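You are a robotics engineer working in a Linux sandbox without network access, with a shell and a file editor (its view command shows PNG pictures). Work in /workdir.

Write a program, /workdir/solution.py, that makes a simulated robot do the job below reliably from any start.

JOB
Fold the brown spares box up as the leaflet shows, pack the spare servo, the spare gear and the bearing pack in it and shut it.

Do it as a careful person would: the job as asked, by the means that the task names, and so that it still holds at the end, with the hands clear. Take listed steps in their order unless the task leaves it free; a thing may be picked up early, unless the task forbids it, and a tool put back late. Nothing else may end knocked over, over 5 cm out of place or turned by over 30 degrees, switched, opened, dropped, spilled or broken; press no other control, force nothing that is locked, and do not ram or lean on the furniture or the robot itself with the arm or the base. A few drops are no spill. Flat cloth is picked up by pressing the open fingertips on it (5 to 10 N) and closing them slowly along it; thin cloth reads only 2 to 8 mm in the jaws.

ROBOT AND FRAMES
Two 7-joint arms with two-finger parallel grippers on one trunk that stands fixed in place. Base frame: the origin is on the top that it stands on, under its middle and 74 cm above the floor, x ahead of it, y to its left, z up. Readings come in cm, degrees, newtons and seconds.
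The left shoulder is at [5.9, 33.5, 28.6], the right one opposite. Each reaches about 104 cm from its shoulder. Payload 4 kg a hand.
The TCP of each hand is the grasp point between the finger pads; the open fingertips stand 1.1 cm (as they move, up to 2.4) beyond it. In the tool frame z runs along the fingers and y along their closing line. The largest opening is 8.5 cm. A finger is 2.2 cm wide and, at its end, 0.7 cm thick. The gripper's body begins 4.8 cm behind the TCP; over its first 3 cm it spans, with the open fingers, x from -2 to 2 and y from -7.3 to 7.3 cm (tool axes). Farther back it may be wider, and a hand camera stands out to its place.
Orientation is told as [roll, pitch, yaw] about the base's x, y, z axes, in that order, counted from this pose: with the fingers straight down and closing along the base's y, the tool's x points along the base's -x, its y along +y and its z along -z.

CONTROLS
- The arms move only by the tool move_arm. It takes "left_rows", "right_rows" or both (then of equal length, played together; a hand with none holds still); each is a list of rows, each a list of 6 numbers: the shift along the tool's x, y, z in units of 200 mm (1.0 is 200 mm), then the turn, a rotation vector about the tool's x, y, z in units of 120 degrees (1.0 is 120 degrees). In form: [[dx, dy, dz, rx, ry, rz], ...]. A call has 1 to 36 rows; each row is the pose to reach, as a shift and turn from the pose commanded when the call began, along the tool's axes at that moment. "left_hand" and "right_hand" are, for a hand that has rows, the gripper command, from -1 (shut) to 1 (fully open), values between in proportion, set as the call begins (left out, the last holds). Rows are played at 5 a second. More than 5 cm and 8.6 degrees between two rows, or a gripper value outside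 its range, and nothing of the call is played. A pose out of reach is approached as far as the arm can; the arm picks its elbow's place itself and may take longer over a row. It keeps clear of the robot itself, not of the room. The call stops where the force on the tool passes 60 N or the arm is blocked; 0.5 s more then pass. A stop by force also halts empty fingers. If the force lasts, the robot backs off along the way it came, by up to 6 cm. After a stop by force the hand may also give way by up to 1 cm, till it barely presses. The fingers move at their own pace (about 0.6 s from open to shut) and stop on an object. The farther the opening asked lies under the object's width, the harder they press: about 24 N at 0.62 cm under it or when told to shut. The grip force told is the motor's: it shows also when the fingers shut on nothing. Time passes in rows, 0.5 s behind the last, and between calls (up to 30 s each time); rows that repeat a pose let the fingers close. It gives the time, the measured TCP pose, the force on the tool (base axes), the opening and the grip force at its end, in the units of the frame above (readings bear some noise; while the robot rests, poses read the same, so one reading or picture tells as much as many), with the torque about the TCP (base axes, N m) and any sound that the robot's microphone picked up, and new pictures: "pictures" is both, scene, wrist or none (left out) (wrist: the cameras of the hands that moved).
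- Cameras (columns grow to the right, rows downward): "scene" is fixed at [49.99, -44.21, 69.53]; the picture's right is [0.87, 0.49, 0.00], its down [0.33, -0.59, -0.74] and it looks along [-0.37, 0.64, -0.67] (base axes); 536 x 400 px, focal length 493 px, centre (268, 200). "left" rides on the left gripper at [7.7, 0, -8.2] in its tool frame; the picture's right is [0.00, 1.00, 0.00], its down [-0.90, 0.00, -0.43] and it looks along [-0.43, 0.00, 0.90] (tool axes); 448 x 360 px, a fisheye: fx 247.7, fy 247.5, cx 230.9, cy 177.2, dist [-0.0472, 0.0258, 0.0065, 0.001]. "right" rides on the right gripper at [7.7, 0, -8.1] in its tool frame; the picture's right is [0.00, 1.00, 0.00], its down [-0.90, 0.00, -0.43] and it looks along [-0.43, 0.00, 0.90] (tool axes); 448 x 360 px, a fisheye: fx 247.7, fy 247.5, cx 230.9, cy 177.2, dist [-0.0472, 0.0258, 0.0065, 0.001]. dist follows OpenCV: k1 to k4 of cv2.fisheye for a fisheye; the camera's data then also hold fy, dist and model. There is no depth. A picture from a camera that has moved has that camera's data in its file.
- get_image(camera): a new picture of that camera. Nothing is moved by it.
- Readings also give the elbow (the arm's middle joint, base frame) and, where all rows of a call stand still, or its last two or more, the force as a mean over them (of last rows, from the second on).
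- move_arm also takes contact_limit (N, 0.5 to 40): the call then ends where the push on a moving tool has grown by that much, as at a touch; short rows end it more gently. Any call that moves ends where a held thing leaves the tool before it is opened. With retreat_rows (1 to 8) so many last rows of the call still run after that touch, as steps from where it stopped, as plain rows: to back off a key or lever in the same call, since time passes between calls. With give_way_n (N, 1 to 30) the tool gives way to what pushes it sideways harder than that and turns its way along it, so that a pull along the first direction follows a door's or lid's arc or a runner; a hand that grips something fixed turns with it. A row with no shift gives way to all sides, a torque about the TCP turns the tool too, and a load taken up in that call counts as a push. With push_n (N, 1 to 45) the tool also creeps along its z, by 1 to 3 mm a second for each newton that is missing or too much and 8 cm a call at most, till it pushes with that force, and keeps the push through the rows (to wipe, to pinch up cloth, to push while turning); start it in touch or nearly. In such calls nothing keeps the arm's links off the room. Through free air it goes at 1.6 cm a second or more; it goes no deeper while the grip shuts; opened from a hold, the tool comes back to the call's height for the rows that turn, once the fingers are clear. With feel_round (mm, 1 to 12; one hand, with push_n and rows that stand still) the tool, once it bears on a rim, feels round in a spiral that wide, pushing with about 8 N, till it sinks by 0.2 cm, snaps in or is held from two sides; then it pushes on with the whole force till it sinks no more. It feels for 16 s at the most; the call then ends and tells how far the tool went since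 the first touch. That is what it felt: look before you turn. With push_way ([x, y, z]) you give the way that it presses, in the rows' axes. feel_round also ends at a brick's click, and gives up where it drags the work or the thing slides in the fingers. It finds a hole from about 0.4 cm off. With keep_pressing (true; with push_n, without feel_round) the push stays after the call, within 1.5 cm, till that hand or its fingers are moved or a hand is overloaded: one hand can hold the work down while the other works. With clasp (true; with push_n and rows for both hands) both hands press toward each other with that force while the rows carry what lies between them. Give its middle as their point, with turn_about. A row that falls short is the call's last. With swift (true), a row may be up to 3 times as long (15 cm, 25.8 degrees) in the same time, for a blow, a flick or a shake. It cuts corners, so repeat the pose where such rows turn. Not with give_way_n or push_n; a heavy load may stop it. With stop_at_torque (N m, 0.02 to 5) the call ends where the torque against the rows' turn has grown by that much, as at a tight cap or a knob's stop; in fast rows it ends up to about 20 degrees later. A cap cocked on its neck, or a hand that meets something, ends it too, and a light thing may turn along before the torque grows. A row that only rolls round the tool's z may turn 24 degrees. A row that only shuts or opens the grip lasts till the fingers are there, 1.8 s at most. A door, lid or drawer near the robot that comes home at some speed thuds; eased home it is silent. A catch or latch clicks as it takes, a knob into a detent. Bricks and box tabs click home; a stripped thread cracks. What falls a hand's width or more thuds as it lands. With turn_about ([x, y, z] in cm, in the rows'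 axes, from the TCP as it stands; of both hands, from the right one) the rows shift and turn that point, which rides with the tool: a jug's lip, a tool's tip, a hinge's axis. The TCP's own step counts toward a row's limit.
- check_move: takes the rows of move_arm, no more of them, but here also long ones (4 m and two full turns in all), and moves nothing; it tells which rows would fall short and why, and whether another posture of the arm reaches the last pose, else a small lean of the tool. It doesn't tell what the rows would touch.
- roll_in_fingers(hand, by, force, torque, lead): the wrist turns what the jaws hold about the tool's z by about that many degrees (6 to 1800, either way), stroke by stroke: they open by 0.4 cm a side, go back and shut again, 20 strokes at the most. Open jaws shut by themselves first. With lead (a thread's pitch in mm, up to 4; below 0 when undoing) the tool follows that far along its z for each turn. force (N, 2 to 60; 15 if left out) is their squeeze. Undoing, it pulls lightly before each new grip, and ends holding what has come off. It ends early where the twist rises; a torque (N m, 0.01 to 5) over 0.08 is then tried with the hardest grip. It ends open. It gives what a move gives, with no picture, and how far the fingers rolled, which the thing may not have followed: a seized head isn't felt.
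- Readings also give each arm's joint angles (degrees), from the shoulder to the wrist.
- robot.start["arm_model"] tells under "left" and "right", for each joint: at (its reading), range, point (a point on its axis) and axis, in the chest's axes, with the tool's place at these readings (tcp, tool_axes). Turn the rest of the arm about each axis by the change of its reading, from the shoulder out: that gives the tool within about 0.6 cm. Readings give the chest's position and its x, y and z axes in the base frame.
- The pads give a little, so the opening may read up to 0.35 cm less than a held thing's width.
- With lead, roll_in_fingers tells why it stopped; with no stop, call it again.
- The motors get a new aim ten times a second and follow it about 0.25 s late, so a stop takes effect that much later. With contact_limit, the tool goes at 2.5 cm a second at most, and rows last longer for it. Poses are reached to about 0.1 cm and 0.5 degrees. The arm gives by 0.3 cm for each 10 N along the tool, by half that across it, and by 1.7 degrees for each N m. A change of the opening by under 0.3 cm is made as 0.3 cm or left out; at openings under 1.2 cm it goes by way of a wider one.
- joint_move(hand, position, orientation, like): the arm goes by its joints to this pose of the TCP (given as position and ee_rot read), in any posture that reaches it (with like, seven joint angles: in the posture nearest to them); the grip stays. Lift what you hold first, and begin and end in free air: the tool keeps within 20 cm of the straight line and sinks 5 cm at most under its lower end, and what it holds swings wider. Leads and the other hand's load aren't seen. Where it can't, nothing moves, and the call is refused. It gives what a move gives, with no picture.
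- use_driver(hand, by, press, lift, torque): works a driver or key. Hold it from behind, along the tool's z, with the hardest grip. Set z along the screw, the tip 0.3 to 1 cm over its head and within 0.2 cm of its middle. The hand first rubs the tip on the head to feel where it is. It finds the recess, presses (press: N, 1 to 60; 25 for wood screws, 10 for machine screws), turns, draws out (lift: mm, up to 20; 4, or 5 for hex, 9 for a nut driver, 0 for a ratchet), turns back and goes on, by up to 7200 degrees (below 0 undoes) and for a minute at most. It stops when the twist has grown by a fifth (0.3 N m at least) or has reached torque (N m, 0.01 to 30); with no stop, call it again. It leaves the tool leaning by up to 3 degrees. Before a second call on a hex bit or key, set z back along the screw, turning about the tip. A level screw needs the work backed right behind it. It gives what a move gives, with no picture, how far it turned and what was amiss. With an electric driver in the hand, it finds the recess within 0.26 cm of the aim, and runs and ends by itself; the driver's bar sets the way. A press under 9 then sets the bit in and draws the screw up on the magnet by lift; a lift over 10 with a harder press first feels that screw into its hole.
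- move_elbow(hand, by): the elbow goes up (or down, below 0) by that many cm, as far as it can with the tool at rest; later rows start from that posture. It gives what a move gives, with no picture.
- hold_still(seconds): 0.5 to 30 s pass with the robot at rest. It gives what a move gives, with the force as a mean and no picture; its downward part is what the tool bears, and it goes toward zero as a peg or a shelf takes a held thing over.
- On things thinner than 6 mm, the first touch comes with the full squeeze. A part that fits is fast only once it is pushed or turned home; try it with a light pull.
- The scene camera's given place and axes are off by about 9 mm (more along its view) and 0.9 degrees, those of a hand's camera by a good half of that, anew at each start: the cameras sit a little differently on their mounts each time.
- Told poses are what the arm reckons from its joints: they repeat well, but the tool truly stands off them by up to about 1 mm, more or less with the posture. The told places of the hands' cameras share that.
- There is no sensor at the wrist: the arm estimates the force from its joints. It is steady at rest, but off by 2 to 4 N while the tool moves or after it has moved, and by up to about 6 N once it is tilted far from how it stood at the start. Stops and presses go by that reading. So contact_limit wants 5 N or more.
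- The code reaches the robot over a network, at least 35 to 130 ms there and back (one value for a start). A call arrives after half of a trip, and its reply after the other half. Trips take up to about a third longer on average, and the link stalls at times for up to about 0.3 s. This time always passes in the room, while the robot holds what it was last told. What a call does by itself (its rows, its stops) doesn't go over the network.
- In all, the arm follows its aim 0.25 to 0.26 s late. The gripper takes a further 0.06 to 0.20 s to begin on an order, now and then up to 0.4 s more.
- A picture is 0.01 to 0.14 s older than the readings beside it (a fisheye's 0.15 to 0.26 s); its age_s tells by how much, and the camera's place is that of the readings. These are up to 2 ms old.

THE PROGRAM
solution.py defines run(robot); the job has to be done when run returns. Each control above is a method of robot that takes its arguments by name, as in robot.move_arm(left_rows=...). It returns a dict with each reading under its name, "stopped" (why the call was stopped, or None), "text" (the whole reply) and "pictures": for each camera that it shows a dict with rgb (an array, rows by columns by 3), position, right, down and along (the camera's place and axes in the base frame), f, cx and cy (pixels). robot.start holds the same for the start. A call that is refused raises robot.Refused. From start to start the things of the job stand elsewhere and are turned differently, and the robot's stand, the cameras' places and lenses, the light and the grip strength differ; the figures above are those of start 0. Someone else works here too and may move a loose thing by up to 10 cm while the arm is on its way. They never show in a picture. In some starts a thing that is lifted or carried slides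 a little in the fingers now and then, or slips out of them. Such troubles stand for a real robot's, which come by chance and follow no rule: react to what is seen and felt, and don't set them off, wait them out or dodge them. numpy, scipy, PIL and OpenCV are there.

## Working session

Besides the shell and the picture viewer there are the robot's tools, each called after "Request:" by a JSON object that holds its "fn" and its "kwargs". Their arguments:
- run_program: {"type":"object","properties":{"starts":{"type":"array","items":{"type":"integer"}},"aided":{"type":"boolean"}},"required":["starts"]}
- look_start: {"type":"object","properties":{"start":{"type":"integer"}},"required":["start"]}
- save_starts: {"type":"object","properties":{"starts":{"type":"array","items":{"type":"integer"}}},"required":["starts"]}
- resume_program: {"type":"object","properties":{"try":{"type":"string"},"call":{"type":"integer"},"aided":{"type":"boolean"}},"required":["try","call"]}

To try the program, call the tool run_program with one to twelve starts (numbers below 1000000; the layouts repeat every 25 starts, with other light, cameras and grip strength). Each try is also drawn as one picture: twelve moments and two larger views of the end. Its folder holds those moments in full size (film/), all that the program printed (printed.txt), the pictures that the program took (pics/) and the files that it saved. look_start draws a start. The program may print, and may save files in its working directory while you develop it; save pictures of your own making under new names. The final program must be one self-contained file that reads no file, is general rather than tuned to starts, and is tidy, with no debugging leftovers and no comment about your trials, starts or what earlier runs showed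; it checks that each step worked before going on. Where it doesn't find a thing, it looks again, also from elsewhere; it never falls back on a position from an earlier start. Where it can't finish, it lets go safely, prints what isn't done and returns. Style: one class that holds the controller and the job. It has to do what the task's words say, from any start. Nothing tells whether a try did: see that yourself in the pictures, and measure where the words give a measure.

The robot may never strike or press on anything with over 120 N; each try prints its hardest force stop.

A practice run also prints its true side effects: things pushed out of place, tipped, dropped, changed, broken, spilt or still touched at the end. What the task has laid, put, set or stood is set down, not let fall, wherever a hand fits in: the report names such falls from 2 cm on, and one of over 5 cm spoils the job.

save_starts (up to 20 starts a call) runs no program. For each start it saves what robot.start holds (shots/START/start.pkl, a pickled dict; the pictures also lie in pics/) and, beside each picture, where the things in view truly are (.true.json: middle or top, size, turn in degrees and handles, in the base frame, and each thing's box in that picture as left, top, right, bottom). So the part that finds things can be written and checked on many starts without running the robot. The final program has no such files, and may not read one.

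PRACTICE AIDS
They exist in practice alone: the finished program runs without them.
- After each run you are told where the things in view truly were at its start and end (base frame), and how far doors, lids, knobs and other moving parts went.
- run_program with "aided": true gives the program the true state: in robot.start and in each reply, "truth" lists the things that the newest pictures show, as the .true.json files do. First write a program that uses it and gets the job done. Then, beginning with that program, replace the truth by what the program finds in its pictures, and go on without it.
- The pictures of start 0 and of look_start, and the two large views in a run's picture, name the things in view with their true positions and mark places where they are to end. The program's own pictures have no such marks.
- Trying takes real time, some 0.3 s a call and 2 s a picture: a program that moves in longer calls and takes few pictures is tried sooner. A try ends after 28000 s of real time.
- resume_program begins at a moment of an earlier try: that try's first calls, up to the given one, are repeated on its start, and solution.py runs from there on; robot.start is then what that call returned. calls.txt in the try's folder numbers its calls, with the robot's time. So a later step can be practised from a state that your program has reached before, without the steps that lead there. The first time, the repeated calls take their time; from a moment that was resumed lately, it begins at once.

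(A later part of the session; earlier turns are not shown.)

View /workdir/my/leafA.png

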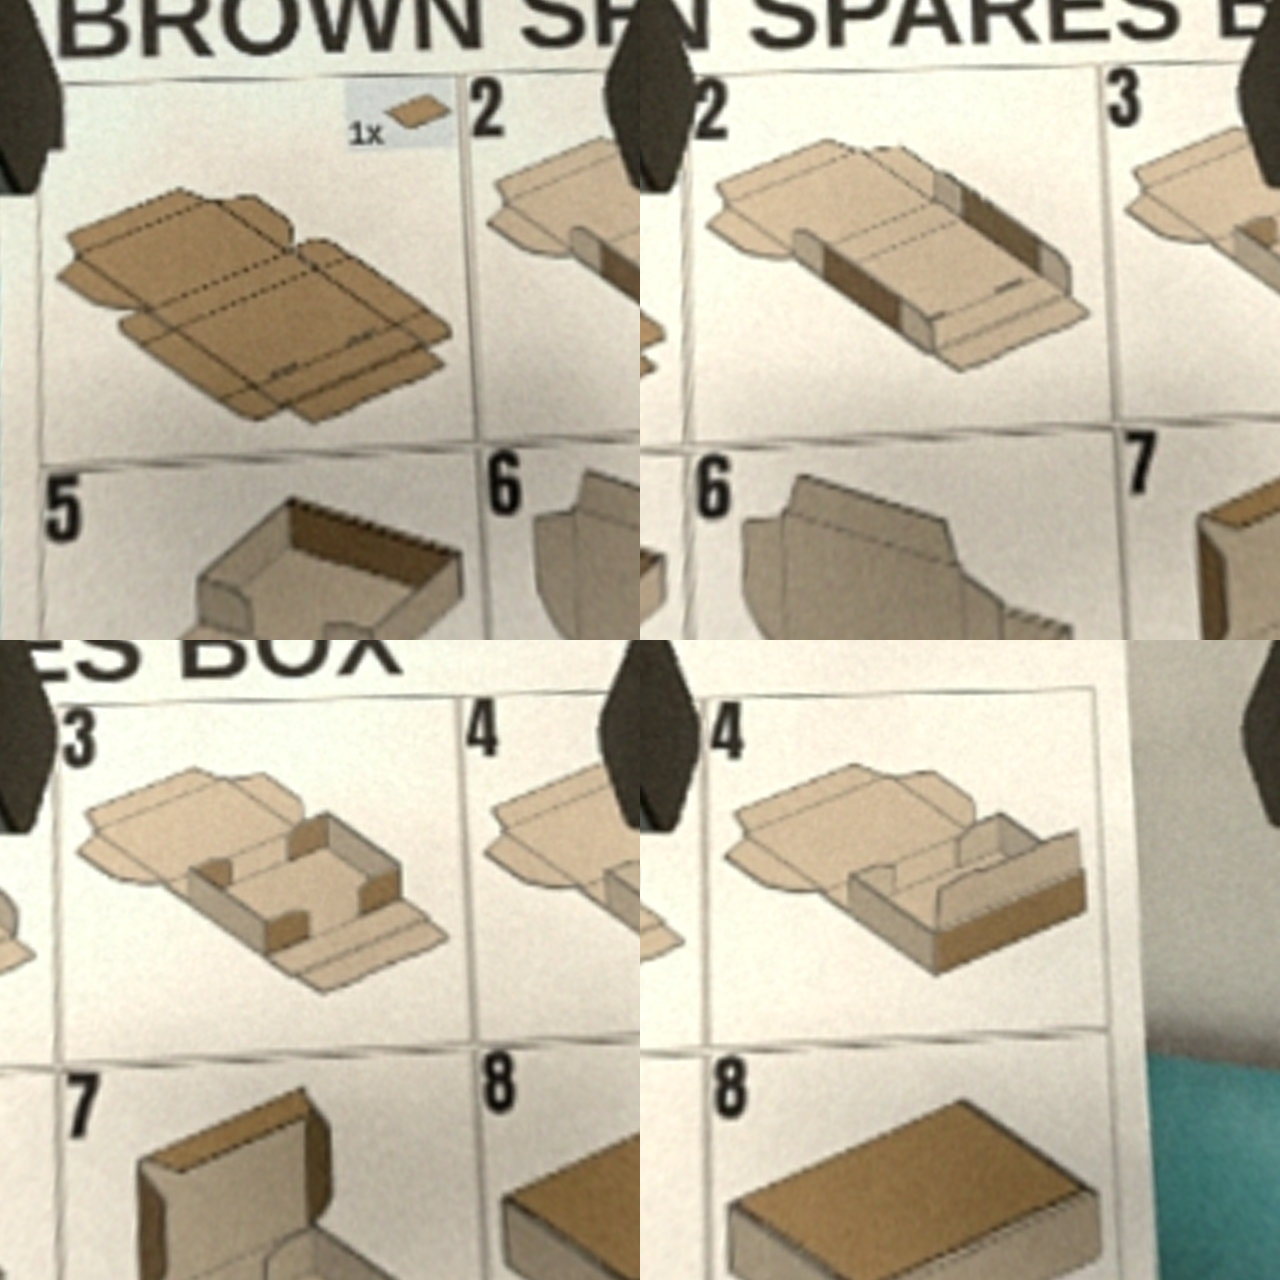

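View /workdir/my/leafB.png

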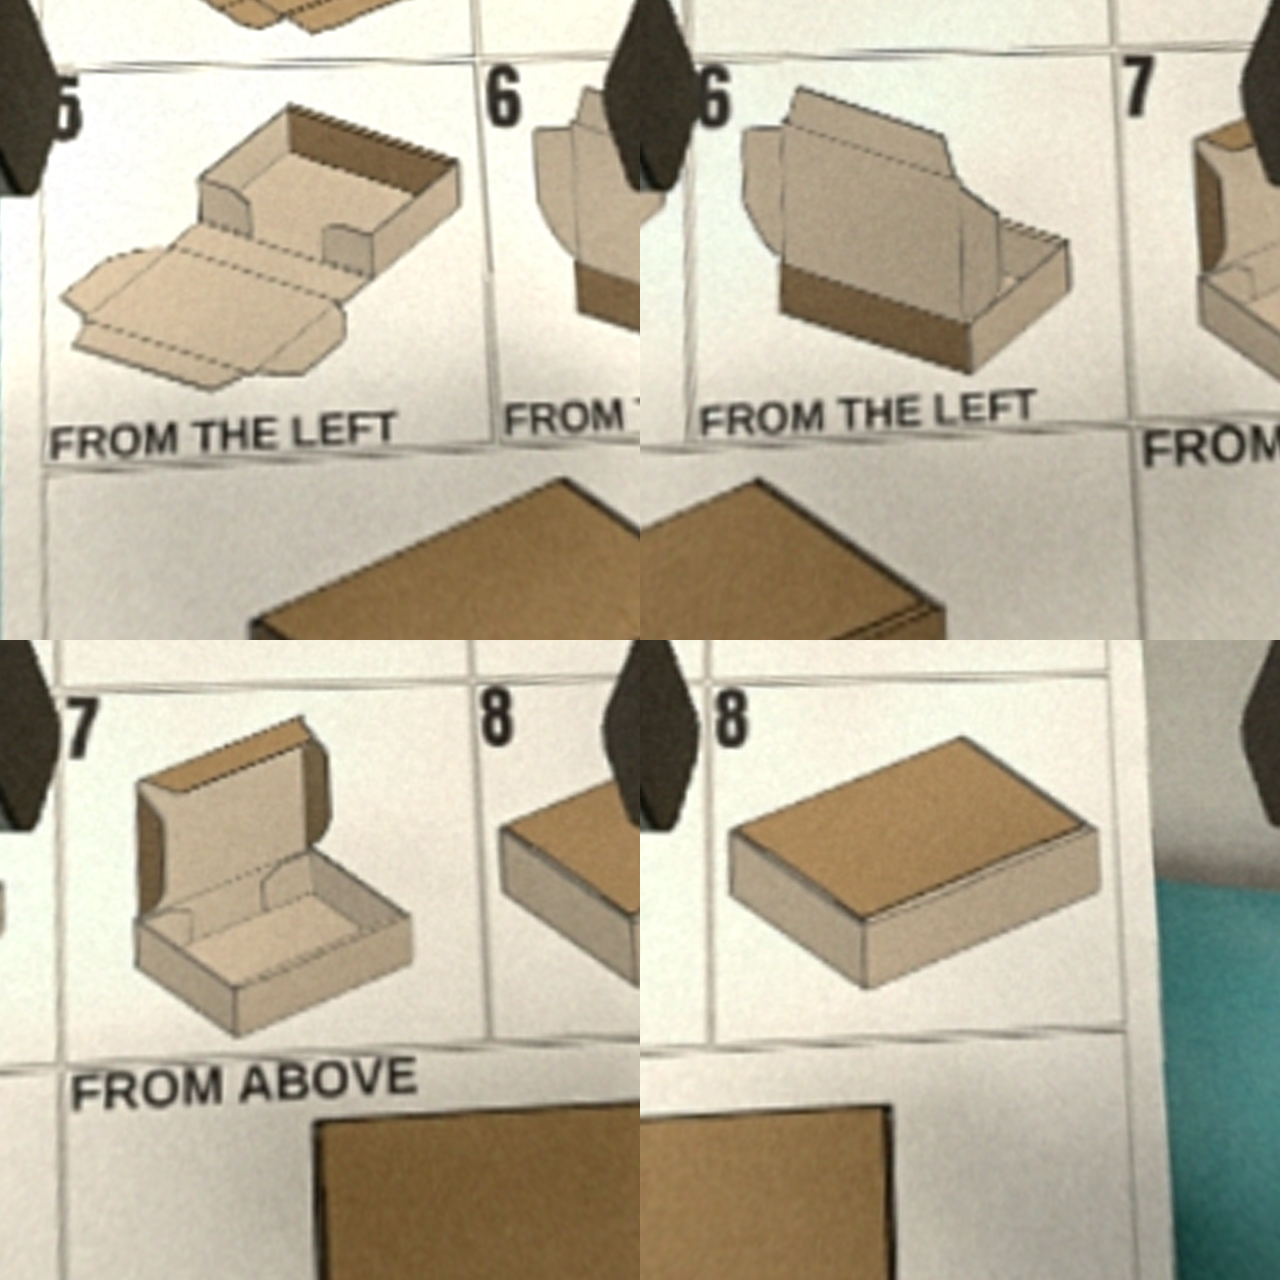

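```bash
cd /workdir; mkdir -p my/src_122 && cp src/*.py my/src_122/; sed -n 110,319p src/a_geom.py
```

```text
          "wall top": {"front wall": 78.0, "right side": 70.0, "left side": 70.0},
          "right lid wing": {"right lid wing": 80.0}, "left lid wing": {"left lid wing": 80.0},
          "lid flap": {"lid flap": 28.0}, "back wall": {"back wall": 24.0, "lid": -10.0},
          "lid": {"back wall": 80.0, "lid": 82.0}}
# Where along the blank these steps need the table under it.
SUPPORT = {"inner wall": -15.0, "right lid wing": 25.0, "left lid wing": 25.0, "lid flap": 25.0, "back wall": 22.0}
FAIR_COST = 8.0                             # a step that costs less is worth doing without moving the box
EDGE_GAP = 1.3                              # how far from a panel's edge the fingers come down
# Panels that are lifted by their edge: where on the crease, their width, and how far they are overbent.
CREASES = {"right side": ((9.65, 0.0), 4.8, 141.0), "left side": ((-9.65, 0.0), 4.8, 141.0),
           "inner wall": ((0.0, -13.09), 4.61, 130.0), "lid flap": ((0.0, 26.79), 3.91, 100.0),
           "right lid wing": ((9.2, 21.0), 4.05, 159.0), "left lid wing": ((-9.2, 21.0), 4.05, 159.0)}


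# ------------------------------------------------------------------------------------- geometry
def unit(v):
    v = np.asarray(v, float)
    return v / np.maximum(np.linalg.norm(v, axis=-1, keepdims=True), 1e-12)


def wrap(angle):
    return (angle + 180.0) % 360.0 - 180.0


def heading(azimuth):
    a = np.radians(azimuth)
    return np.stack([np.cos(a), np.sin(a), np.zeros_like(a)], -1)


def azimuth_of(v):
    return np.degrees(np.arctan2(v[..., 1], v[..., 0]))


def dot(a, b):
    return np.einsum("...i,...i", a, b)


def spin(axis, angle):
    """Rotation matrices about unit axes; both arguments broadcast."""
    vector = np.asarray(axis, float) * np.radians(np.asarray(angle, float))[..., None]
    return Rotation.from_rotvec(vector.reshape(-1, 3)).as_matrix().reshape(vector.shape[:-1] + (3, 3))


def tool_turn(camera, tilt=0.0, lean=0.0):
    """Fingers down, the camera toward one azimuth, the wrist leaning by tilt toward another."""
    return spin(heading(np.asarray(lean) + 90.0), tilt) @ spin(Z, np.asarray(camera) + 180.0) @ TOOL_DOWN


def to_world(pose, points):
    """A thing's own points in the base frame; its pose is (x, y, yaw).  Both arguments broadcast."""
    (x0, y0, yaw), (x, y, z) = (np.moveaxis(np.asarray(v, float), -1, 0) for v in (pose, points))
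    cos, sin = np.cos(np.radians(yaw)), np.sin(np.radians(yaw))
    return np.stack(np.broadcast_arrays(x0 + cos * x - sin * y, y0 + sin * x + cos * y, z), -1)


def to_local(pose, points):
    return (np.asarray(points, float) - [pose[0], pose[1], 0.0]) @ spin(Z, pose[2])


def fold(angles):
    """Each panel's (rotation, shift) from the flat blank into the box frame."""
    placed = {}
    for name, (parent, crease, outward, _) in PANELS.items():
        if parent is None:
            placed[name] = (np.eye(3), np.zeros(3))
            continue
        rot, shift = placed[parent]
        a = np.radians(angles.get(name, 0.0))
        turn = (np.eye(3) + np.sin(a) * (np.outer(Z, outward) - np.outer(outward, Z))
                + (np.cos(a) - 1) * (np.outer(Z, Z) + np.outer(outward, outward)))
        pivot = np.array([*crease, CARD / 2])
        placed[name] = (rot @ turn, rot @ (pivot - turn @ pivot) + shift)
    return placed


def on_panel(angles, name, x, y, z=CARD / 2):
    """Where a point of the flat blank lies in the box frame."""
    rot, shift = fold(angles)[name]
    return rot @ [x, y, z] + shift


def card_distance(points, angles):
    """Distance from box-frame points to the nearest panel that stands off the table."""
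    best = np.full(points.shape[:-1], 99.0)
    for name, (rot, shift) in fold(angles).items():
        outline = np.array(PANELS[name][3])
        if (outline @ rot[2, :2] + shift[2]).max() > 1.0:
            low, high = np.append(outline.min(0), 0.0), np.append(outline.max(0), CARD)
            flat = (points - shift) @ rot
            best = np.minimum(best, np.linalg.norm(flat - np.clip(flat, low, high), axis=-1))
    return best


def segment_distance(points, a, b):
    a, b = np.asarray(a, float), np.asarray(b, float)
    t = np.clip((points - a) @ (b - a) / ((b - a) @ (b - a)), 0.0, 1.0)
    return np.linalg.norm(points - a - t[..., None] * (b - a), axis=-1)


def arm_joints(hand, position, turn):
    """Inverse kinematics; broadcasts over poses."""
    d = position - WRIST * turn[..., 2] - SHOULDER[hand]
    span = np.sqrt(dot(d, d))
    lift = np.arccos(np.clip((UPPER_ARM ** 2 + span ** 2 - FOREARM ** 2) / (2 * UPPER_ARM * span), -1, 1))
    bend = np.arccos(np.clip((span ** 2 - UPPER_ARM ** 2 - FOREARM ** 2) / (2 * UPPER_ARM * FOREARM), -1, 1))
    swing, pitch = np.arctan2(d[..., 1], d[..., 0]), np.arccos(d[..., 2] / span) - lift
    out = heading(np.degrees(swing))
    side = out[..., [1, 0, 2]] * [-1, 1, 0]
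    sin, cos = np.sin(pitch + bend)[..., None], np.cos(pitch + bend)[..., None]
    forearm, under = sin * out + cos * Z, cos * out - sin * Z
    x, y, z = np.moveaxis(turn, -1, 0)
    return np.degrees(np.stack([swing, pitch, bend, np.arctan2(dot(side, z), dot(under, z)),
                                np.arccos(np.clip(dot(forearm, z), -1, 1)),
                                np.arctan2(-dot(forearm, y), dot(forearm, x))], -1))


def elbow_place(hand, joints):
    pitch = np.radians(joints[..., 1:2])
    return SHOULDER[hand] + UPPER_ARM * (heading(joints[..., 0]) * np.sin(pitch) + Z * np.cos(pitch))


def arm_pose(hand, joints):
    """Forward kinematics; broadcasts over joint sets."""
    forearm = spin(Z, joints[..., 0]) @ spin(Y, joints[..., 1] + joints[..., 2])
    turn = forearm @ spin(Z, joints[..., 3]) @ spin(Y, joints[..., 4]) @ spin(Z, joints[..., 5] + 180.0)
    return elbow_place(hand, joints) + FOREARM * forearm[..., 2] + WRIST * turn[..., 2], turn


def joint_room(joints):
    return np.minimum(joints - JOINT_LOW, JOINT_HIGH - joints).min(-1)


def joint_line(a, b):
    """Joint sets from a to b, close enough together to check the way by."""
    return np.linspace(a, b, int(np.abs(b - a) @ JOINT_LEVER / 1.5) + 2)


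def tip_length(opening):
    """How far the fingertips stand beyond the TCP."""
    return float(np.interp(opening, [0, 2.1, 4.2, 6.4, 8.5], [TIP, 2.40, 2.21, 1.79, 1.07]))


def hand_balls(position, turn, opening=0.0):
    """The hand as balls, fingers first: centres and radii."""
    half, tip, part = opening / 2, tip_length(opening), opening / 8.5
    pairs = [(half + 0.3, tip - 1.1, 1.1), (half + 0.3, tip - 2.9, 1.15), (half + 1.4, tip - 4.9, 1.5),
             (3.2 + 3.2 * part, -4.0 - 1.6 * part, 1.5), (5.0 + 1.4 * part, -5.9 - 2.2 * part, 1.6),
             (1.0 + 1.6 * part, -5.2, 1.9), (2.0, -7.6, 2.7)]
    balls = [(0, s * y, z, r) for y, z, r in pairs for s in (1, -1)]
    balls += [(-4, 0, -10, 2.6), (8.3, 0, -9.8, 2.2), (5.3, 0, -11.5, 1.3),
              (6.3, 2.8, -15.2, 2.3), (6.3, -2.8, -15.2, 2.3), (6.3, 0, -15.2, 2.3),
              (0, 0, -12, 4.1), (0, 0, -15.5, 4.1), (0, 0, -19, 4.1), (0, 0, -23, 4.3), (0, 0, -27, 4.7),
              (0, 0, -WRIST, 5.5)]
    balls = np.array(balls, float)
    return position[..., None, :] + balls[:, :3] @ np.swapaxes(turn, -1, -2), balls[:, 3]


def arm_balls(hand, position, turn, opening=0.0, elbow=None):
    """The hand, the forearm and the upper arm as balls."""
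    centres, radii = hand_balls(position, turn, opening)
    if elbow is None:
        elbow = elbow_place(hand, arm_joints(hand, position, turn))
    wrist, elbow = centres[..., -1:, :], elbow[..., None, :]
    fore = wrist + np.linspace(0.2, 1, 5)[:, None] * (elbow - wrist)
    upper = elbow + np.linspace(0.16, 0.64, 4)[:, None] * (SHOULDER[hand] - elbow)
    return np.concatenate([centres, fore, upper], -2), np.concatenate([radii, [4.8] * 4, [6.0], [5.2] * 4])


def post_balls():
    balls = [(np.array(a) + t * (np.array(b) - a), radius) for a, b, radius in POSTS
             for t in np.linspace(0, 1, int(np.linalg.norm(np.array(b) - a) / radius) + 2)]
    return np.array([centre for centre, _ in balls]), np.array([radius for _, radius in balls])


def ball_gap(a, b):
    """The least gap between two sets of balls; leading axes broadcast."""
    square = dot(a[0], a[0])[..., :, None] + dot(b[0], b[0])[..., None, :] - 2 * a[0] @ np.swapaxes(b[0], -1, -2)
    return (np.sqrt(np.abs(square)) - a[1][:, None] - b[1]).min((-1, -2))


def arms_gap(a, b):
    """The gap between the two arms' balls; the controller keeps the thick links farther off than the hands."""
    return ball_gap(*((centres, radii + 1.0 * (radii > 4.5)) for centres, radii in (a, b)))


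def leaflet_distance(pose, points):
    """Distance to the leaflet, an easel that faces along its -y."""
    x, y, z = np.moveaxis(to_local(pose, points), -1, 0)
    before = (EASEL_SLOPE * z - y - 9.65) / np.hypot(1.0, EASEL_SLOPE)
    outside = np.stack([np.abs(x) - 21.0, np.maximum(np.maximum(y - 9.65, z - 26.5), before)], -1)
    return np.linalg.norm(np.maximum(outside, 0.0), axis=-1) + np.minimum(outside.max(-1), 0.0)


def room_distances(leaflet, walls):
    """How far each cell over GROUND is from the leaflet, the walls and the robot's posts.

    The lowest level leaves the posts out, since flat card can lie under them.
    """
    levels = []
    for z in range(80):
        points = GROUND + z * Z
        gaps = [leaflet_distance(leaflet, points), *((points - point) @ inward for point, inward in walls)]
        gaps += [segment_distance(points, a, b) - radius for a, b, radius in POSTS if z]
        levels.append(np.min(gaps, 0).astype(np.float32))
    return np.stack(levels, -1)


def shortfall(value, wanted, least):
    """A cost that grows as a margin falls under what is wanted, and is infinite under the least."""
    return np.where(value < least, np.inf, 6.0 * np.clip((wanted - value) / (wanted - least), 0.0, 1.0) ** 2)
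```

```bash
cd /workdir; cat src/b_moves.py
```

```text
# ------------------------------------------------------------------------- strokes of one hand
def make_stroke(turns, places, states, cost, openings=0.0, samples=None, touching=FINGER_BALLS + 2,
                margin=(0.8, -0.3), presses=False):
    """One movement in a thing's own frame, in those variants that keep the hand off the card.

    places[i, j] and turns[i, j] are the tool's pose for variant i at point j, and states[j] the
    creases there.  The hand's first `touching` balls are meant to meet the card; `margin` is what
    the others should keep, and must keep.  Planning looks at the points listed in `samples`, and
    wants a stiff posture for a hand that `presses` hard.
    """
    openings = np.broadcast_to(openings, len(states))
    turns = np.broadcast_to(turns if turns.ndim == 4 else turns[:, None], places.shape + (3,))
    gaps = []
    for j, state in enumerate(states):
        centres, radii = hand_balls(places[:, j], turns[:, j], openings[j])
        gaps.append((card_distance(centres[:, touching:], state) - radii[touching:]).min(-1))
    cost = cost + shortfall(np.min(gaps, 0), *margin)
    keep = np.isfinite(cost)
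    if samples is None:
        samples = [0, 0, *np.linspace(1, len(states) - 1, 5).astype(int)]
    return SimpleNamespace(turns=turns[keep], places=places[keep], cost=cost[keep], states=states,
                           openings=openings, samples=samples, presses=presses)


def leanings(cameras, tilts, leans):
    """Every combination as tool orientations, with its tilt."""
    combos = np.array([(camera, tilt, lean) for camera in cameras for tilt in tilts
                       for lean in (leans if tilt else leans[:1])], float)
    return tool_turn(*combos.T), combos[:, 1]


def on_tips(turns, tips, length=TIP):
    """The TCP's places for each orientation, such that the lowest corner of the fingertips is level with tips."""
    sag = 1.1 * np.abs(turns[:, 2, 0]) + 0.6 * np.abs(turns[:, 2, 1])
    return tips + (sag[:, None] * Z - length * turns[..., 2])[:, None]


def finger_reach(turns, normal):
    """How far the shut fingertips stand out from their axis along a direction."""
    x, y = np.abs(turns[..., 0] @ normal), np.abs(turns[..., 1] @ normal)
    return np.maximum(1.1 * x + 0.6 * y, 0.6 * x + 1.1 * y)


def hold_stroke(states, spots):
    """Press the shut fingers on one of some spots of a flat panel."""
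    turns, tilts = leanings(range(0, 360, 60), [0, 20, 35], range(0, 360, 45))
    heights = CARD + np.array([6.0, 3.0] + [0.0] * len(states))
    places = np.concatenate([on_tips(turns, [x, y, 0.0] + heights[:, None] * Z) for x, y in spots])
    return make_stroke(np.tile(turns, (len(spots), 1, 1)), places, [states[0]] * 2 + states,
                       np.tile(0.04 * np.abs(tilts - 15), len(spots)), samples=[0, -1], touching=0,
                       margin=(2.0, 0.6), presses=True)


def crease_stroke(angles, name):
    """Lift a flat panel by its edge with the shut fingers and swing it over.

    The fingers are aimed inside the edge's arc, so that they bear on the edge and friction lifts it.
    """
    hinge, length, top = CREASES[name]
    outward = PANELS[name][2]
    azimuth = azimuth_of(outward)
    turns, tilts = leanings([azimuth, azimuth + 180], [0, 12, 24, 33], [azimuth + 90, azimuth - 90])
    swing = np.array([0, 0, 0, *np.arange(0.0, 15.0, 2.5), *np.arange(15.0, top, 5.0), top])
    radius = length - np.interp(swing, [0, 30, 75], [0.6, 0.75, 1.0])
    skin = np.interp(swing, [45, 90], [0.0, CARD / 2])
    sin, cos = np.sin(np.radians(swing)), np.cos(np.radians(swing))
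    out = np.concatenate([[length + EDGE_GAP] * 2, radius * cos + skin * sin]) + 1.1
    up = np.concatenate([[6.0, 0.0], radius * sin + skin * (1 - cos)])
    tips = np.array([*hinge, 0.0]) + out[:, None] * outward + up[:, None] * Z
    return make_stroke(turns, on_tips(turns, tips), [{**angles, name: a} for a in [0, 0, *swing]], 0.15 * tilts)


def ear_stroke(angles, name):
    """Sweep an ear inward with the shut fingers, low down and near its end.

    The wrist leans only away from the crease: else the fingers would bear on the ear's top edge,
    and the side wall would fold in its stead.
    """
    side, end = (1 if name.startswith("right") else -1), PANELS[name][2]
    turns, tilts = leanings(range(0, 360, 45), [0, 15, 28], [azimuth_of(end)])
    hinge = np.array([9.75 * side, 7.33 * end[1], 1.0])
    swing = np.array([-40, -40, -25, *np.arange(-10.0, 155.0, 10.0), 158])
    places = []
    for a in np.radians(swing):
        along, normal = end * np.cos(a) - side * X * np.sin(a), end * np.sin(a) + side * X * np.cos(a)
        offset = finger_reach(turns, normal) + CARD / 2
        places.append(hinge + 4.2 * along + offset[:, None] * normal)
    places = on_tips(turns, np.stack(places, 1))
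    places[:, 0] -= 5.5 * turns[..., 2]
    return make_stroke(turns, places, [{**angles, name: max(a, 0)} for a in swing], 0.15 * tilts)


def front_wall_stroke(angles):
    """Pinch the creased inner wall, keep it upright, and swing the front wall up by it."""
    turns, tilts = leanings([0, 180], [0, 12, 24], [0, 180])
    swing = np.array([0, *np.arange(0.0, 91.0, 6.0)])
    tips = [0.0, -7.65, 1.7] + 5.44 * spin(-X, swing) @ -Y
    tips[0] += 5.5 * Z
    states = [angles] * 2 + [{**angles, "front wall": a, "inner wall": 90 - a} for a in swing[2:]]
    return make_stroke(turns, on_tips(turns, tips), states, 0.1 * tilts, openings=[7.0] * 2 + [0.0] * (len(swing) - 2))


def roll_path(angles):
    """Push the front wall up and roll the inner wall over the ears: the fingertips' places, and the creases.

    The first six places bring the front wall up: by the inner wall where that stands upright, and by
    friction on the ridge where it has been rolled over before.
    """
    states = [{**angles, "front wall": a} for a in np.linspace(min(angles["front wall"], 80.0), 90.0, 4)]
    if angles.get("wall top", 0.0) + angles["inner wall"] < 75:
        tips = [on_panel(state, "inner wall", 0.0, -16.2, 0.0) - 1.1 * Y for state in states]
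        lead = np.array([[0.0, -2.0, 4.5], [0.0, -2.0, 0.6]])
        roll = [(-5.0, 6.8, 3, 65), (-3.0, 5.4, 6, 85), (-2.8, 4.3, 8, 95), (-3.0, 3.3, 15, 105), (-3.6, 2.6, 25, 112)]
    else:
        tips = [on_panel(state, "wall top", 0.0, -13.09, 0.0) - [0.0, 0.4, 0.3] for state in states]
        lead = np.array([[0.0, -2.0, 5.0], [0.0, -1.2, 0.2]])
        roll = [(-5.3, 5.0, 40, 85), (-4.6, 4.2, 40, 92), (-4.2, 3.3, 40, 100)]
    tips, states = [*(tips[0] + lead), *tips], [angles, angles, *states]
    for y, z, top, inner in roll + [(-4.5, 2.2, 40, 116), (-5.2, 2.1, 50, 118), (-5.9, 2.1, 56, 120)]:
        if z < tips[5][2]:
            tips.append(np.array([0.0, y, z]))
            states.append({**states[5], "wall top": top, "inner wall": inner})
    return np.array(tips), states


def roll_stroke(angles):
    tips, states = roll_path(angles)
    turns, tilts = leanings([90, -90], [0, 12, 24], [0, 180])
    return make_stroke(turns, on_tips(turns, tips), states, 0.12 * tilts, samples=[0, 0, 1, 5, 7, 9, 11, 13],
                       presses=True)


def raise_stroke(angles):
    """Push on the lid's creased flap with the shut fingers: friction swings the back wall up."""
    swing = np.array([0, 0, 0, *np.arange(4.0, 105.0, 4.0)])
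    lid = np.interp(swing, [0, 12, 40], [0.0, 7.0, 14.0])
    flap = np.interp(swing, [0, 8, 40], [88.0, 85.0, 68.0])
    states = [{**angles, "back wall": s - a, "lid": a, "lid flap": b} for s, a, b in zip(swing, lid, flap)]
    tips = np.array([on_panel(state, "lid flap", 0.0, 28.4, 0.0) for state in states]) + 1.1 * Y
    tips[:2] += [[0.0, 4.0, 5.0], [0.0, 4.0, 0.0]]
    states[:2] = [angles, angles]
    turns, tilts = leanings([90, -90], [0, 12, 24], [0, 180])
    return make_stroke(turns, on_tips(turns, tips), states, 0.1 * tilts)


def shut_strokes(angles):
    """Shut the lid with two hands, point for point in step; `phases` names each point's part.

    The rear hand pushes the lid over while the front hand braces the front wall.  The front hand then
    takes the lid by its flap, the rear hand goes behind the back wall as a stop, and the front hand
    tucks the flap in and presses the lid home.
    """
    def state(lid, flap):
        return {**angles, "back wall": 90.0, "lid": lid, "lid flap": flap}

    def behind(creases):
        if creases["back wall"] + creases["lid"] < 90:
            return on_panel(creases, "lid", 0.0, 26.94, 0.0) - 2.9 * Z
        return on_panel(creases, "lid", 0.0, 24.0, 0.0)

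    def on_flap(lid, flap):
        return on_panel(state(lid, flap), "lid flap", 0.0, 28.9, 0.0)

    def add(phase, creases, rear=None, front=None, tilt=None):
        """Add a point, at which all that is left out stays as it was."""
        point = [phase, creases, rear, front, tilt]
        line.append([line[-1][n] if part is None else part for n, part in enumerate(point)])

    line, brace = [], np.array([0.0, -7.9, 5.1])
    start = behind({**angles, "back wall": angles["back wall"] - 17})
    add("hover", angles, start + 6 * Z, brace - 6 * BRACE, 28.0)
    add("brace", angles, front=brace)
    add("push", angles, rear=start)
    for swing in np.linspace(angles["back wall"] + angles["lid"], 151.0, 24):
        pushed = {**angles, "back wall": min(swing - 10.0, 90.0), "lid": max(swing - 90.0, 10.0)}
        add("push", pushed, rear=behind(pushed))
    held, slid = state(57.0, angles["lid flap"]), behind(pushed) + [0, 2.6, -1.5]
    add("push", held, rear=slid)
    for point in (brace + [0, -1, 1.5], brace + [0, -3.5, 3.5]):
        add("unbrace", held, front=point)
    for point in (brace + [0, -4, 8.5], on_flap(60, 44) + [0, -2, 2.5]):
        add("reach", held, front=point, tilt=20.0)
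    for lid, flap in ((60, 44), (62, 55), (64, 64)):
        add("take", state(lid, flap), front=on_flap(lid, flap))
    for point in (slid + [0, 2, 3], [0, 10, 12], [0, 9, 3.8], [0, 7.75, 3.8]):
        add("stop", state(64, 64), rear=point)
    for lid, flap, tilt in ((64, 70, 20), (65, 80, 20), (66, 90, 20), (68, 100, 20), (69, 108, 20), (72, 110, 20),
                            (75, 110, 18), (77, 106, 13), (78.5, 103, 8), (79.7, 100, 6)):
        add("tuck", state(lid, flap), front=on_flap(lid, flap), tilt=tilt)
    tucked, last = state(79.0, 95.0), line[-1][3]
    add("leave", tucked, front=last + [0, -1.2, 0.1])
    for point in (last + [0, -3, 1.2], [0, -9, 11], [0, -3, 11], [0, -3, 8.5]):
        add("over", tucked, front=point, tilt=20.0)
    add("press", state(90.0, 90.0), front=[0, -3, 5.3])
    phases, states, rear, front, front_tilts = zip(*line)
    phases = np.array(phases)
    samples = [0, 1, 2, 12, 20, *np.flatnonzero(phases[1:] != phases[:-1])[2:], -1]

    turns, tilts = leanings([90, -90], [0, 15, 27], [0, 180, 90])
    edge = 1.1 * np.sign(turns[..., 1:2, 0]) * turns[..., 0]
    rear = make_stroke(turns, np.array(rear) + (edge - TIP * turns[..., 2])[:, None], states, 0.08 * tilts,
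                       samples=samples, touching=FINGER_BALLS + 8)
    turns, tilts = leanings([90, -90], [0, 15, 27], [0, 180])
    turns = spin(X, front_tilts) @ turns[:, None]
    braced = np.isin(phases, ["hover", "brace", "push", "unbrace"])
    edge = np.where(braced[:, None], 0.0, 1.1) * np.sign(turns[..., 1:2, 0]) * turns[..., 0]
    front = make_stroke(turns, np.array(front) - edge - TIP * turns[..., 2], states, 0.08 * tilts,
                        samples=samples, presses=True)
    rear.phases = phases
    return rear, front


def step_strokes(name):
    """The strokes of the working and of the holding hand for a step, clear of all that is folded by then."""
    angles = {}
    for stage in STAGES[:1 + next(n for n, stage in enumerate(STAGES) if name in stage)]:
        for other in stage:
            angles.update(OUTCOME[other] if other != name else {})
    if name == "lid":
        return shut_strokes(angles)
    if name in CREASES:
        work = crease_stroke(angles, name)
        middle = np.array([0.0, 21.0 if "lid" in name else 0.0])
        spots = middle - np.array([[0, 0], [4.5, 0], [3, 3], [3, -3]]) @ [PANELS[name][2][:2], PANELS[name][2][1::-1]]
    elif "ear" in name:
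        work, spots = ear_stroke(angles, name), [(x, y) for x in (-4, 4) for y in (-3, 3, 10)]
    elif name == "back wall":
        work, spots = raise_stroke(angles), [(0, 0), (0, -2), (-3, 0), (3, 0)]
    elif name == "front wall":
        work, spots = front_wall_stroke(angles), [(0, 0), (0, 4), (-4, 3), (4, 3)]
    else:
        work, spots = roll_stroke(angles), [(0, 2.5), (0, 4.5), (-3, 4), (3, 4)]
    return work, hold_stroke([work.states[j] for j in work.samples[1:]], spots)


def make_step(name):
    """A step's two strokes, with what each pair of their variants costs for the hands being close."""
    work, hold = step_strokes(name)
    beside = np.array(hold.samples)[np.minimum(np.arange(len(work.samples)), len(hold.samples) - 1)]
    holding = hand_balls(hold.places[:, beside], hold.turns[:, beside])
    gaps = [ball_gap(hand_balls(places[work.samples], turns[work.samples], work.openings.max()), holding).min(-1)
            for places, turns in zip(work.places, work.turns)]
    crowding = shortfall(np.array(gaps), *HAND_MARGIN)
    support = [[x, SUPPORT[name], 0.0] for x in (-6.0, 6.0) if name in SUPPORT]
    return SimpleNamespace(work=work, hold=hold, beside=beside, crowding=crowding, support=support,
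                           least=(work.cost[:, None] + hold.cost + crowding).min())


def remaining(stages, done):
    """The stages without the steps that are done."""
    return [rest for rest in ([name for name in stage if name not in done] for stage in stages) if rest]


def raised_sides(angles):
    """The signs of x at which a side wall is up."""
    return [s for s, name in ((1, "right side"), (-1, "left side")) if angles.get(name, 0.0) > 70]


def nudge_stroke(length):
    """Slide an item along its x by a length: push it from behind, if need be off its middle, or draw it by its top.

    The variants that draw it are marked `on_top`.  They are planned from TOP_LEAD along their way, since
    the fingers have room over an item even where that lies against a wall.
    """
    turns, tilts = leanings(range(0, 360, 45), [0, 20, 35], range(0, 360, 45))
    behind = np.array([[-4.7, 0.0, 6.0], [-4.7, 0.0, 0.4], [-3.0, 0.0, 0.4], [length - 3.0, 0.0, 0.4]])
    on_top = np.array([[TOP_LEAD, 0, 6.0], [TOP_LEAD, 0, 0], [4.5, 0, 0], [length, 0, 0]]) + [0.5, 0.0, ITEM_HEIGHT]
    paths = ((behind, 0.0), (behind - 1.5 * Y, 4.5), (behind + 1.5 * Y, 4.5), (on_top, 2.0))
    places = np.concatenate([on_tips(turns, tips) for tips, _ in paths])
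    cost = np.concatenate([0.003 * tilts ** 2 + toll for _, toll in paths])
    stroke = make_stroke(np.tile(turns, (len(paths), 1, 1)), places, [{}] * 4, cost, samples=[0, 1, 2, 3])
    stroke.on_top = np.repeat([tips is on_top for tips, _ in paths], len(turns))
    return stroke


def tow_stroke(angles):
    """Take hold of the box to slide it: pinch a side wall that is up, or else press on the flat floor."""
    sides = raised_sides(angles)
    if not sides:
        turns, tilts = leanings(range(0, 360, 45), [0, 20, 35], range(0, 360, 45))
        tips = np.array([[0.0, 6.0, 5.0 + CARD], [0.0, 6.0, CARD]])
        return make_stroke(turns, on_tips(turns, tips), [{}] * 2, 0.003 * tilts ** 2, samples=[0, 1])
    turns, tilts = leanings([90, -90], [0, 20, 35], [90, -90])
    spots = [np.array([[9.7 * s, y, 8.0], [9.7 * s, y, 2.6]]) for s in sides for y in (-3, 0, 3)]
    return make_stroke(np.tile(turns, (len(spots), 1, 1)), np.concatenate([on_tips(turns, tips) for tips in spots]),
                       [angles] * 2, np.tile(0.05 * tilts, len(spots)), openings=3.5, samples=[0, 1])


def grasp_stroke(name):
    """Come down on an item with the jaws about level, in the item's own frame; `widths` are the jaws' on it."""
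    turns, places, cost, widths = [], [], [], []
    for azimuth, width in ITEMS[name].grips.items():
        cameras = [azimuth + 90, azimuth - 90]
        level, tilts = leanings(cameras, [0, 15, 28, 40], cameras)
        for slant in (0.0,) if name == "spare gear" else (0.0, -12.0, 12.0):
            height = 0.35 + width / 2 * np.sin(np.radians(abs(slant)))
            turns.append(spin(heading(cameras[0]), slant) @ level)
            places.append(on_tips(turns[-1], np.array([[7.5], [height]]) * Z, tip_length(width)))
            cost.append(0.003 * tilts ** 2 + 0.03 * slant ** 2 + 0.5 * width - 1.5)
            widths += [width] * len(level)
    stroke = make_stroke(np.concatenate(turns), np.concatenate(places), [{}] * 2, np.concatenate(cost),
                         openings=max(widths) + JAW_ROOM, samples=[0, 1])
    stroke.widths = np.array(widths)
    return stroke


def view_stroke(height):
    """Hold the hand camera over a spot."""
    turns, tilts = leanings(range(0, 360, 30), [0, 25], range(0, 360, 60))
    places = height * Z - 0.65 * LENS * turns[..., 0] * [1, 1, 0] - 0.7 * height * turns[..., 2] * [1, 1, 0]
    return make_stroke(turns, places[:, None], [{}], 0.06 * tilts, samples=[0])
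```

```bash
cd /workdir; cat src/d_plan.py
```

```text
    # --------------------------------------------------------------------------------- planning
    @staticmethod
    def placed(pose, stroke, index):
        """The places and orientations of a stroke's variant in the base frame."""
        return to_world(pose, stroke.places[index]), spin(Z, pose[2]) @ stroke.turns[index]

    def reach_costs(self, hand, poses, stroke):
        """What each variant of a stroke costs this arm, for each pose of the thing that it acts on."""
        poses = np.reshape(poses, (-1, 1, 1, 3))
        places = to_world(poses, stroke.places[:, stroke.samples])
        turns = spin(Z, poses[..., 2]) @ stroke.turns[:, stroke.samples]
        joints = arm_joints(hand, places, turns)
        across = -np.sign(SHOULDER[hand][1]) * places[..., -1, 1]
        cost = stroke.cost + shortfall(joint_room(joints).min(-1), 9.0, 0.0) + 0.06 * np.maximum(across, 0.0)
        cost += 1.5 * (np.abs(joints[..., 5]).max(-1) / 90.0) ** 2
        cost += 0.2 * np.maximum((-np.sign(SHOULDER[hand][1]) * joints[..., 0]).max(-1) - 95.0, 0.0)
        if stroke.presses:                      # an outstretched arm gives way, the more so with a leaning hand
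            tilts = np.degrees(np.arccos(np.clip(-turns[..., 2, 2], -1.0, 1.0)))
            cost += shortfall((joints[..., 2] - 0.05 * tilts ** 2).min(-1), 20.0, 0.0) / 2
        cost[np.abs(np.diff(joints, axis=-2)).max((-1, -2), initial=0) > 100] = np.inf
        able = np.isfinite(cost)
        balls = arm_balls(hand, places[able], turns[able], stroke.openings.max(), elbow_place(hand, joints[able]))
        cost[able] += shortfall(self.room_gap(balls).min(-1), 4.0, 1.0)
        return cost

    def assign(self, pose, name):
        """The best way to do a step with the box at pose: its cost, the working hand and both variants."""
        def balls(hand, stroke, variants, samples):
            places, turns = (part[:, samples] for part in self.placed(pose, stroke, variants))
            return arm_balls(hand, places, turns, stroke.openings.max())

        step, best = self.steps[name], (np.inf, None, None, None)
        for hand in HANDS:
            cost = self.reach_costs(hand, pose, step.work).T - step.least
            if cost.min() + step.hold.cost.min() >= best[0]:
                continue
            cost = cost + self.reach_costs(OTHER[hand], pose, step.hold)
            i, k = np.unravel_index(np.argsort(cost + step.crowding, axis=None)[:16], cost.shape)
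            gap = arms_gap(balls(hand, step.work, i, step.work.samples), balls(OTHER[hand], step.hold, k, step.beside))
            total = cost[i, k] + shortfall(gap.min(-1), *HAND_MARGIN)
            n = int(np.argmin(total))
            if total[n] < best[0]:
                best = (float(total[n]), hand, i[n], k[n])
        return best

    def box_room(self, poses, angles, needed=()):
        """By how much the box, and some needed points, would stay on the table and off what is fixed."""
        poses = np.reshape(poses, (-1, 1, 3))
        bearing = [[x, y, 0.0] for x in (-6.5, 6.5) for y in (-9.0, 9.0)] + [[0.0, 14.0, 0.0]] + list(needed)
        clear = self.room_distance(to_world(poses, box_rim(angles))).min(-1) - 1.5
        return np.minimum(clear, inside(self.table, to_world(poses, bearing)).min(-1) - 1.0)

    def tow_leg(self, poses, stroke):
        """The best hand and variant to slide the box through poses, or None."""
        costs = np.array([self.reach_costs(hand, poses, stroke).max(0) for hand in HANDS])
        hand, index = np.unravel_index(np.argmin(costs), costs.shape)
        return SimpleNamespace(hand=HANDS[hand], index=index, poses=poses) if costs.min() < 14 else None

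    def tow_legs(self, start, goal, angles, stroke, vias=()):
        """Straight legs that bring the box to goal, or None; vias are stops that have served before."""
        goal = np.append(goal[:2], start[2] + wrap(goal[2] - start[2]))
        least = min(*self.box_room([start, goal], angles), 0.0) - 0.5
        scatter = np.array([12.0, 12.0, 25.0 if raised_sides(angles) else 0.0])
        ways = [[], *([*vias[n:]] for n in reversed(range(len(vias))))]
        for attempt in range(150):
            shares = np.sort(self.random.uniform(0.0, 1.0, (1 + (attempt > 80), 3)), 0)
            detours = self.random.normal(0, min(attempt / 40, 1), shares.shape) * scatter
            ways.append(start + (goal - start) * shares + detours)
        for way in ways:
            stops = [start, *(via + 360.0 * np.round((start[2] - via[2]) / 360.0) * Z for via in way), goal]
            paths = [np.linspace(a, b, int(np.abs((b - a) / [2.0, 2.0, 4.0]).max()) + 2)
                     for a, b in zip(stops, stops[1:])]
            if self.box_room(np.concatenate(paths), angles).min() >= least:
                legs = [self.tow_leg(poses, stroke) for poses in paths]
                if all(legs):
                    return legs
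        return None

    def step_room(self, poses, name, angles):
        """What a step costs for the box being near an edge or a fixed thing."""
        work, support = self.steps[name].work, self.steps[name].support
        moving = [crease for crease in PANELS if len({state.get(crease) for state in work.states}) > 1]
        states = [{**angles, **{crease: work.states[j].get(crease, 0.0) for crease in moving}}
                  for j in work.samples[1::2]]
        return shortfall(np.min([self.box_room(poses, state, support) for state in states], 0), 2.0, 0.0) / 3

    def next_station(self, poses, bounds, stages, here, angles):
        """Of poses, the one at which the most of the next steps go well: the pose, those steps, and the way there."""
        def worth_at(k, exact):
            steps, worth, state = [], -np.abs(wrap(poses[k] - here)) @ toll, angles
            for stage in stages:
                ranked = sorted((bounds[name][k], name) for name in stage)
                for bound, name in ranked:
                    cost = bound
                    if exact and bound < (FAIR_COST if steps else np.inf):
                        cost = self.step_room(poses[k], name, state)[0] + self.assign(poses[k], name)[0]
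                    if cost < (FAIR_COST if steps else np.inf):
                        steps.append((name, cost))
                        worth, state = worth + FAIR_COST - cost, {**state, **OUTCOME[name]}
                if not set(stage) <= {name for name, _ in steps}:
                    break
            return worth if steps else -np.inf, steps

        toll = np.array([0.08, 0.08, 0.05] if raised_sides(angles) else [0.25, 0.25, 1e3])
        stroke = tow_stroke(angles)
        hopes = np.array([worth_at(k, False)[0] for k in range(len(poses))])
        best, station = -100.0, None
        for k in np.argsort(-hopes):
            if hopes[k] <= best:
                break
            worth, steps = worth_at(k, True)
            legs = self.tow_legs(here, poses[k], angles, stroke) if worth > best else None
            if legs:
                best, station = worth, (poses[k], steps, legs)
        if station is None:
            raise Unfinished(f"no place was found where both arms can fold the {stages[0][0]}")
        return station

    def make_plan(self):
        """Choose the order of the steps and where the box stands for each; the flat blank cannot be turned."""
        def grid(spacing, yaws):
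            offsets = np.stack(np.meshgrid(*[np.arange(-75.0, 76.0, spacing)] * 2, yaws), -1).reshape(-1, 3)
            reach = [np.linalg.norm((self.pose + offsets)[:, :2] - SHOULDER[hand][:2], axis=-1) for hand in HANDS]
            return self.pose + offsets[np.max(reach, 0) < 74]

        poses = np.concatenate([grid(1.5, [0.0]), grid(3.0, np.setdiff1d(np.arange(-180.0, 180.0, 15.0), 0.0))])
        poses = poses[(poses[:, 0] > -3) & (self.box_room(poses, self.angles) > -8)]
        stages = remaining(STAGES, self.done)
        bounds, angles = {}, self.angles
        for stage in stages:
            for name in stage:
                step, bounds[name] = self.steps[name], self.step_room(poses, name, angles)
                for batch in np.array_split(np.flatnonzero(bounds[name] < np.inf), 20):
                    cost = np.min([self.reach_costs(hand, poses[batch], step.work) for hand in HANDS], 0)
                    bounds[name][batch] += (cost + (step.hold.cost + step.crowding).min(1)).min(1) - step.least + 0.5
            for name in stage:
                angles = {**angles, **OUTCOME[name]}
        self.plan, here, angles = [], self.pose, self.angles
        while stages:
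            here, steps, legs = self.next_station(poses, bounds, stages, here, angles)
            for name, cost in steps:
                self.plan.append(SimpleNamespace(name=name, pose=here, cost=cost, legs=legs, rim=box_rim(angles)))
                angles, legs = {**angles, **OUTCOME[name]}, []
            stages = remaining(stages, dict(steps))

    def in_the_way(self, spots):
        """By how much items at these spots would lie within the room that the plan still needs."""
        gaps = []
        for entry in self.plan:
            for poses, margin in [(entry.pose, 5.0), *((leg.poses[:, None], 1.5) for leg in entry.legs)]:
                gaps.append(cdist(spots[:, :2], to_world(poses, entry.rim).reshape(-1, 3)[:, :2]).min(1) - margin)
        return ITEM_RADIUS - np.min(gaps, 0)

    def grasp_costs(self, hand, name, poses, height=0.0):
        """What each way of grasping an item costs this arm, for each of its poses."""
        stroke = self.grasps[name]
        cost = self.reach_costs(hand, poses, stroke)
        k, i = np.nonzero(np.isfinite(cost))
        places = to_world(poses[k], stroke.places[i, -1]) + height * Z
        opening = stroke.widths[i].max(initial=0.0) + 1.2
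        gap = self.loose_gap(hand_balls(places, spin(Z, poses[k, 2]) @ stroke.turns[i, -1], opening), besides=name)
        cost[k, i] += shortfall(gap, 1.2, -0.4)
        return cost

    def choose_grasp(self, name, goals, tolls, height):
        """The best hand, grasp and goal to move an item by, or None."""
        costs = np.array([self.grasp_costs(hand, name, self.items[name][None])
                          + self.grasp_costs(hand, name, goals, height) + tolls[:, None] for hand in HANDS])
        hand, goal, index = np.unravel_index(np.argmin(costs), costs.shape)
        return (HANDS[hand], index, goals[goal]) if costs.min() < np.inf else None

    def free_spots(self, name):
        """Poses on the bare table, out of the plan's way, where an item may wait."""
        spots = GROUND[::4, ::4].reshape(-1, 3)
        spots = spots[(inside(self.table, spots) > 6) & (self.room_distance(spots + 3 * Z) > 8)]
        spots = spots[self.in_the_way(spots) < -1.5]
        spots = spots[cdist(spots, to_world(self.pose, box_rim(self.angles))).min(1) > 8]
        spots = spots[self.loose_gap((spots[:, None], np.array([7.0])), besides=name) > 0]
        return np.concatenate([spots + yaw * Z for yaw in range(0, 360, 60)])
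```

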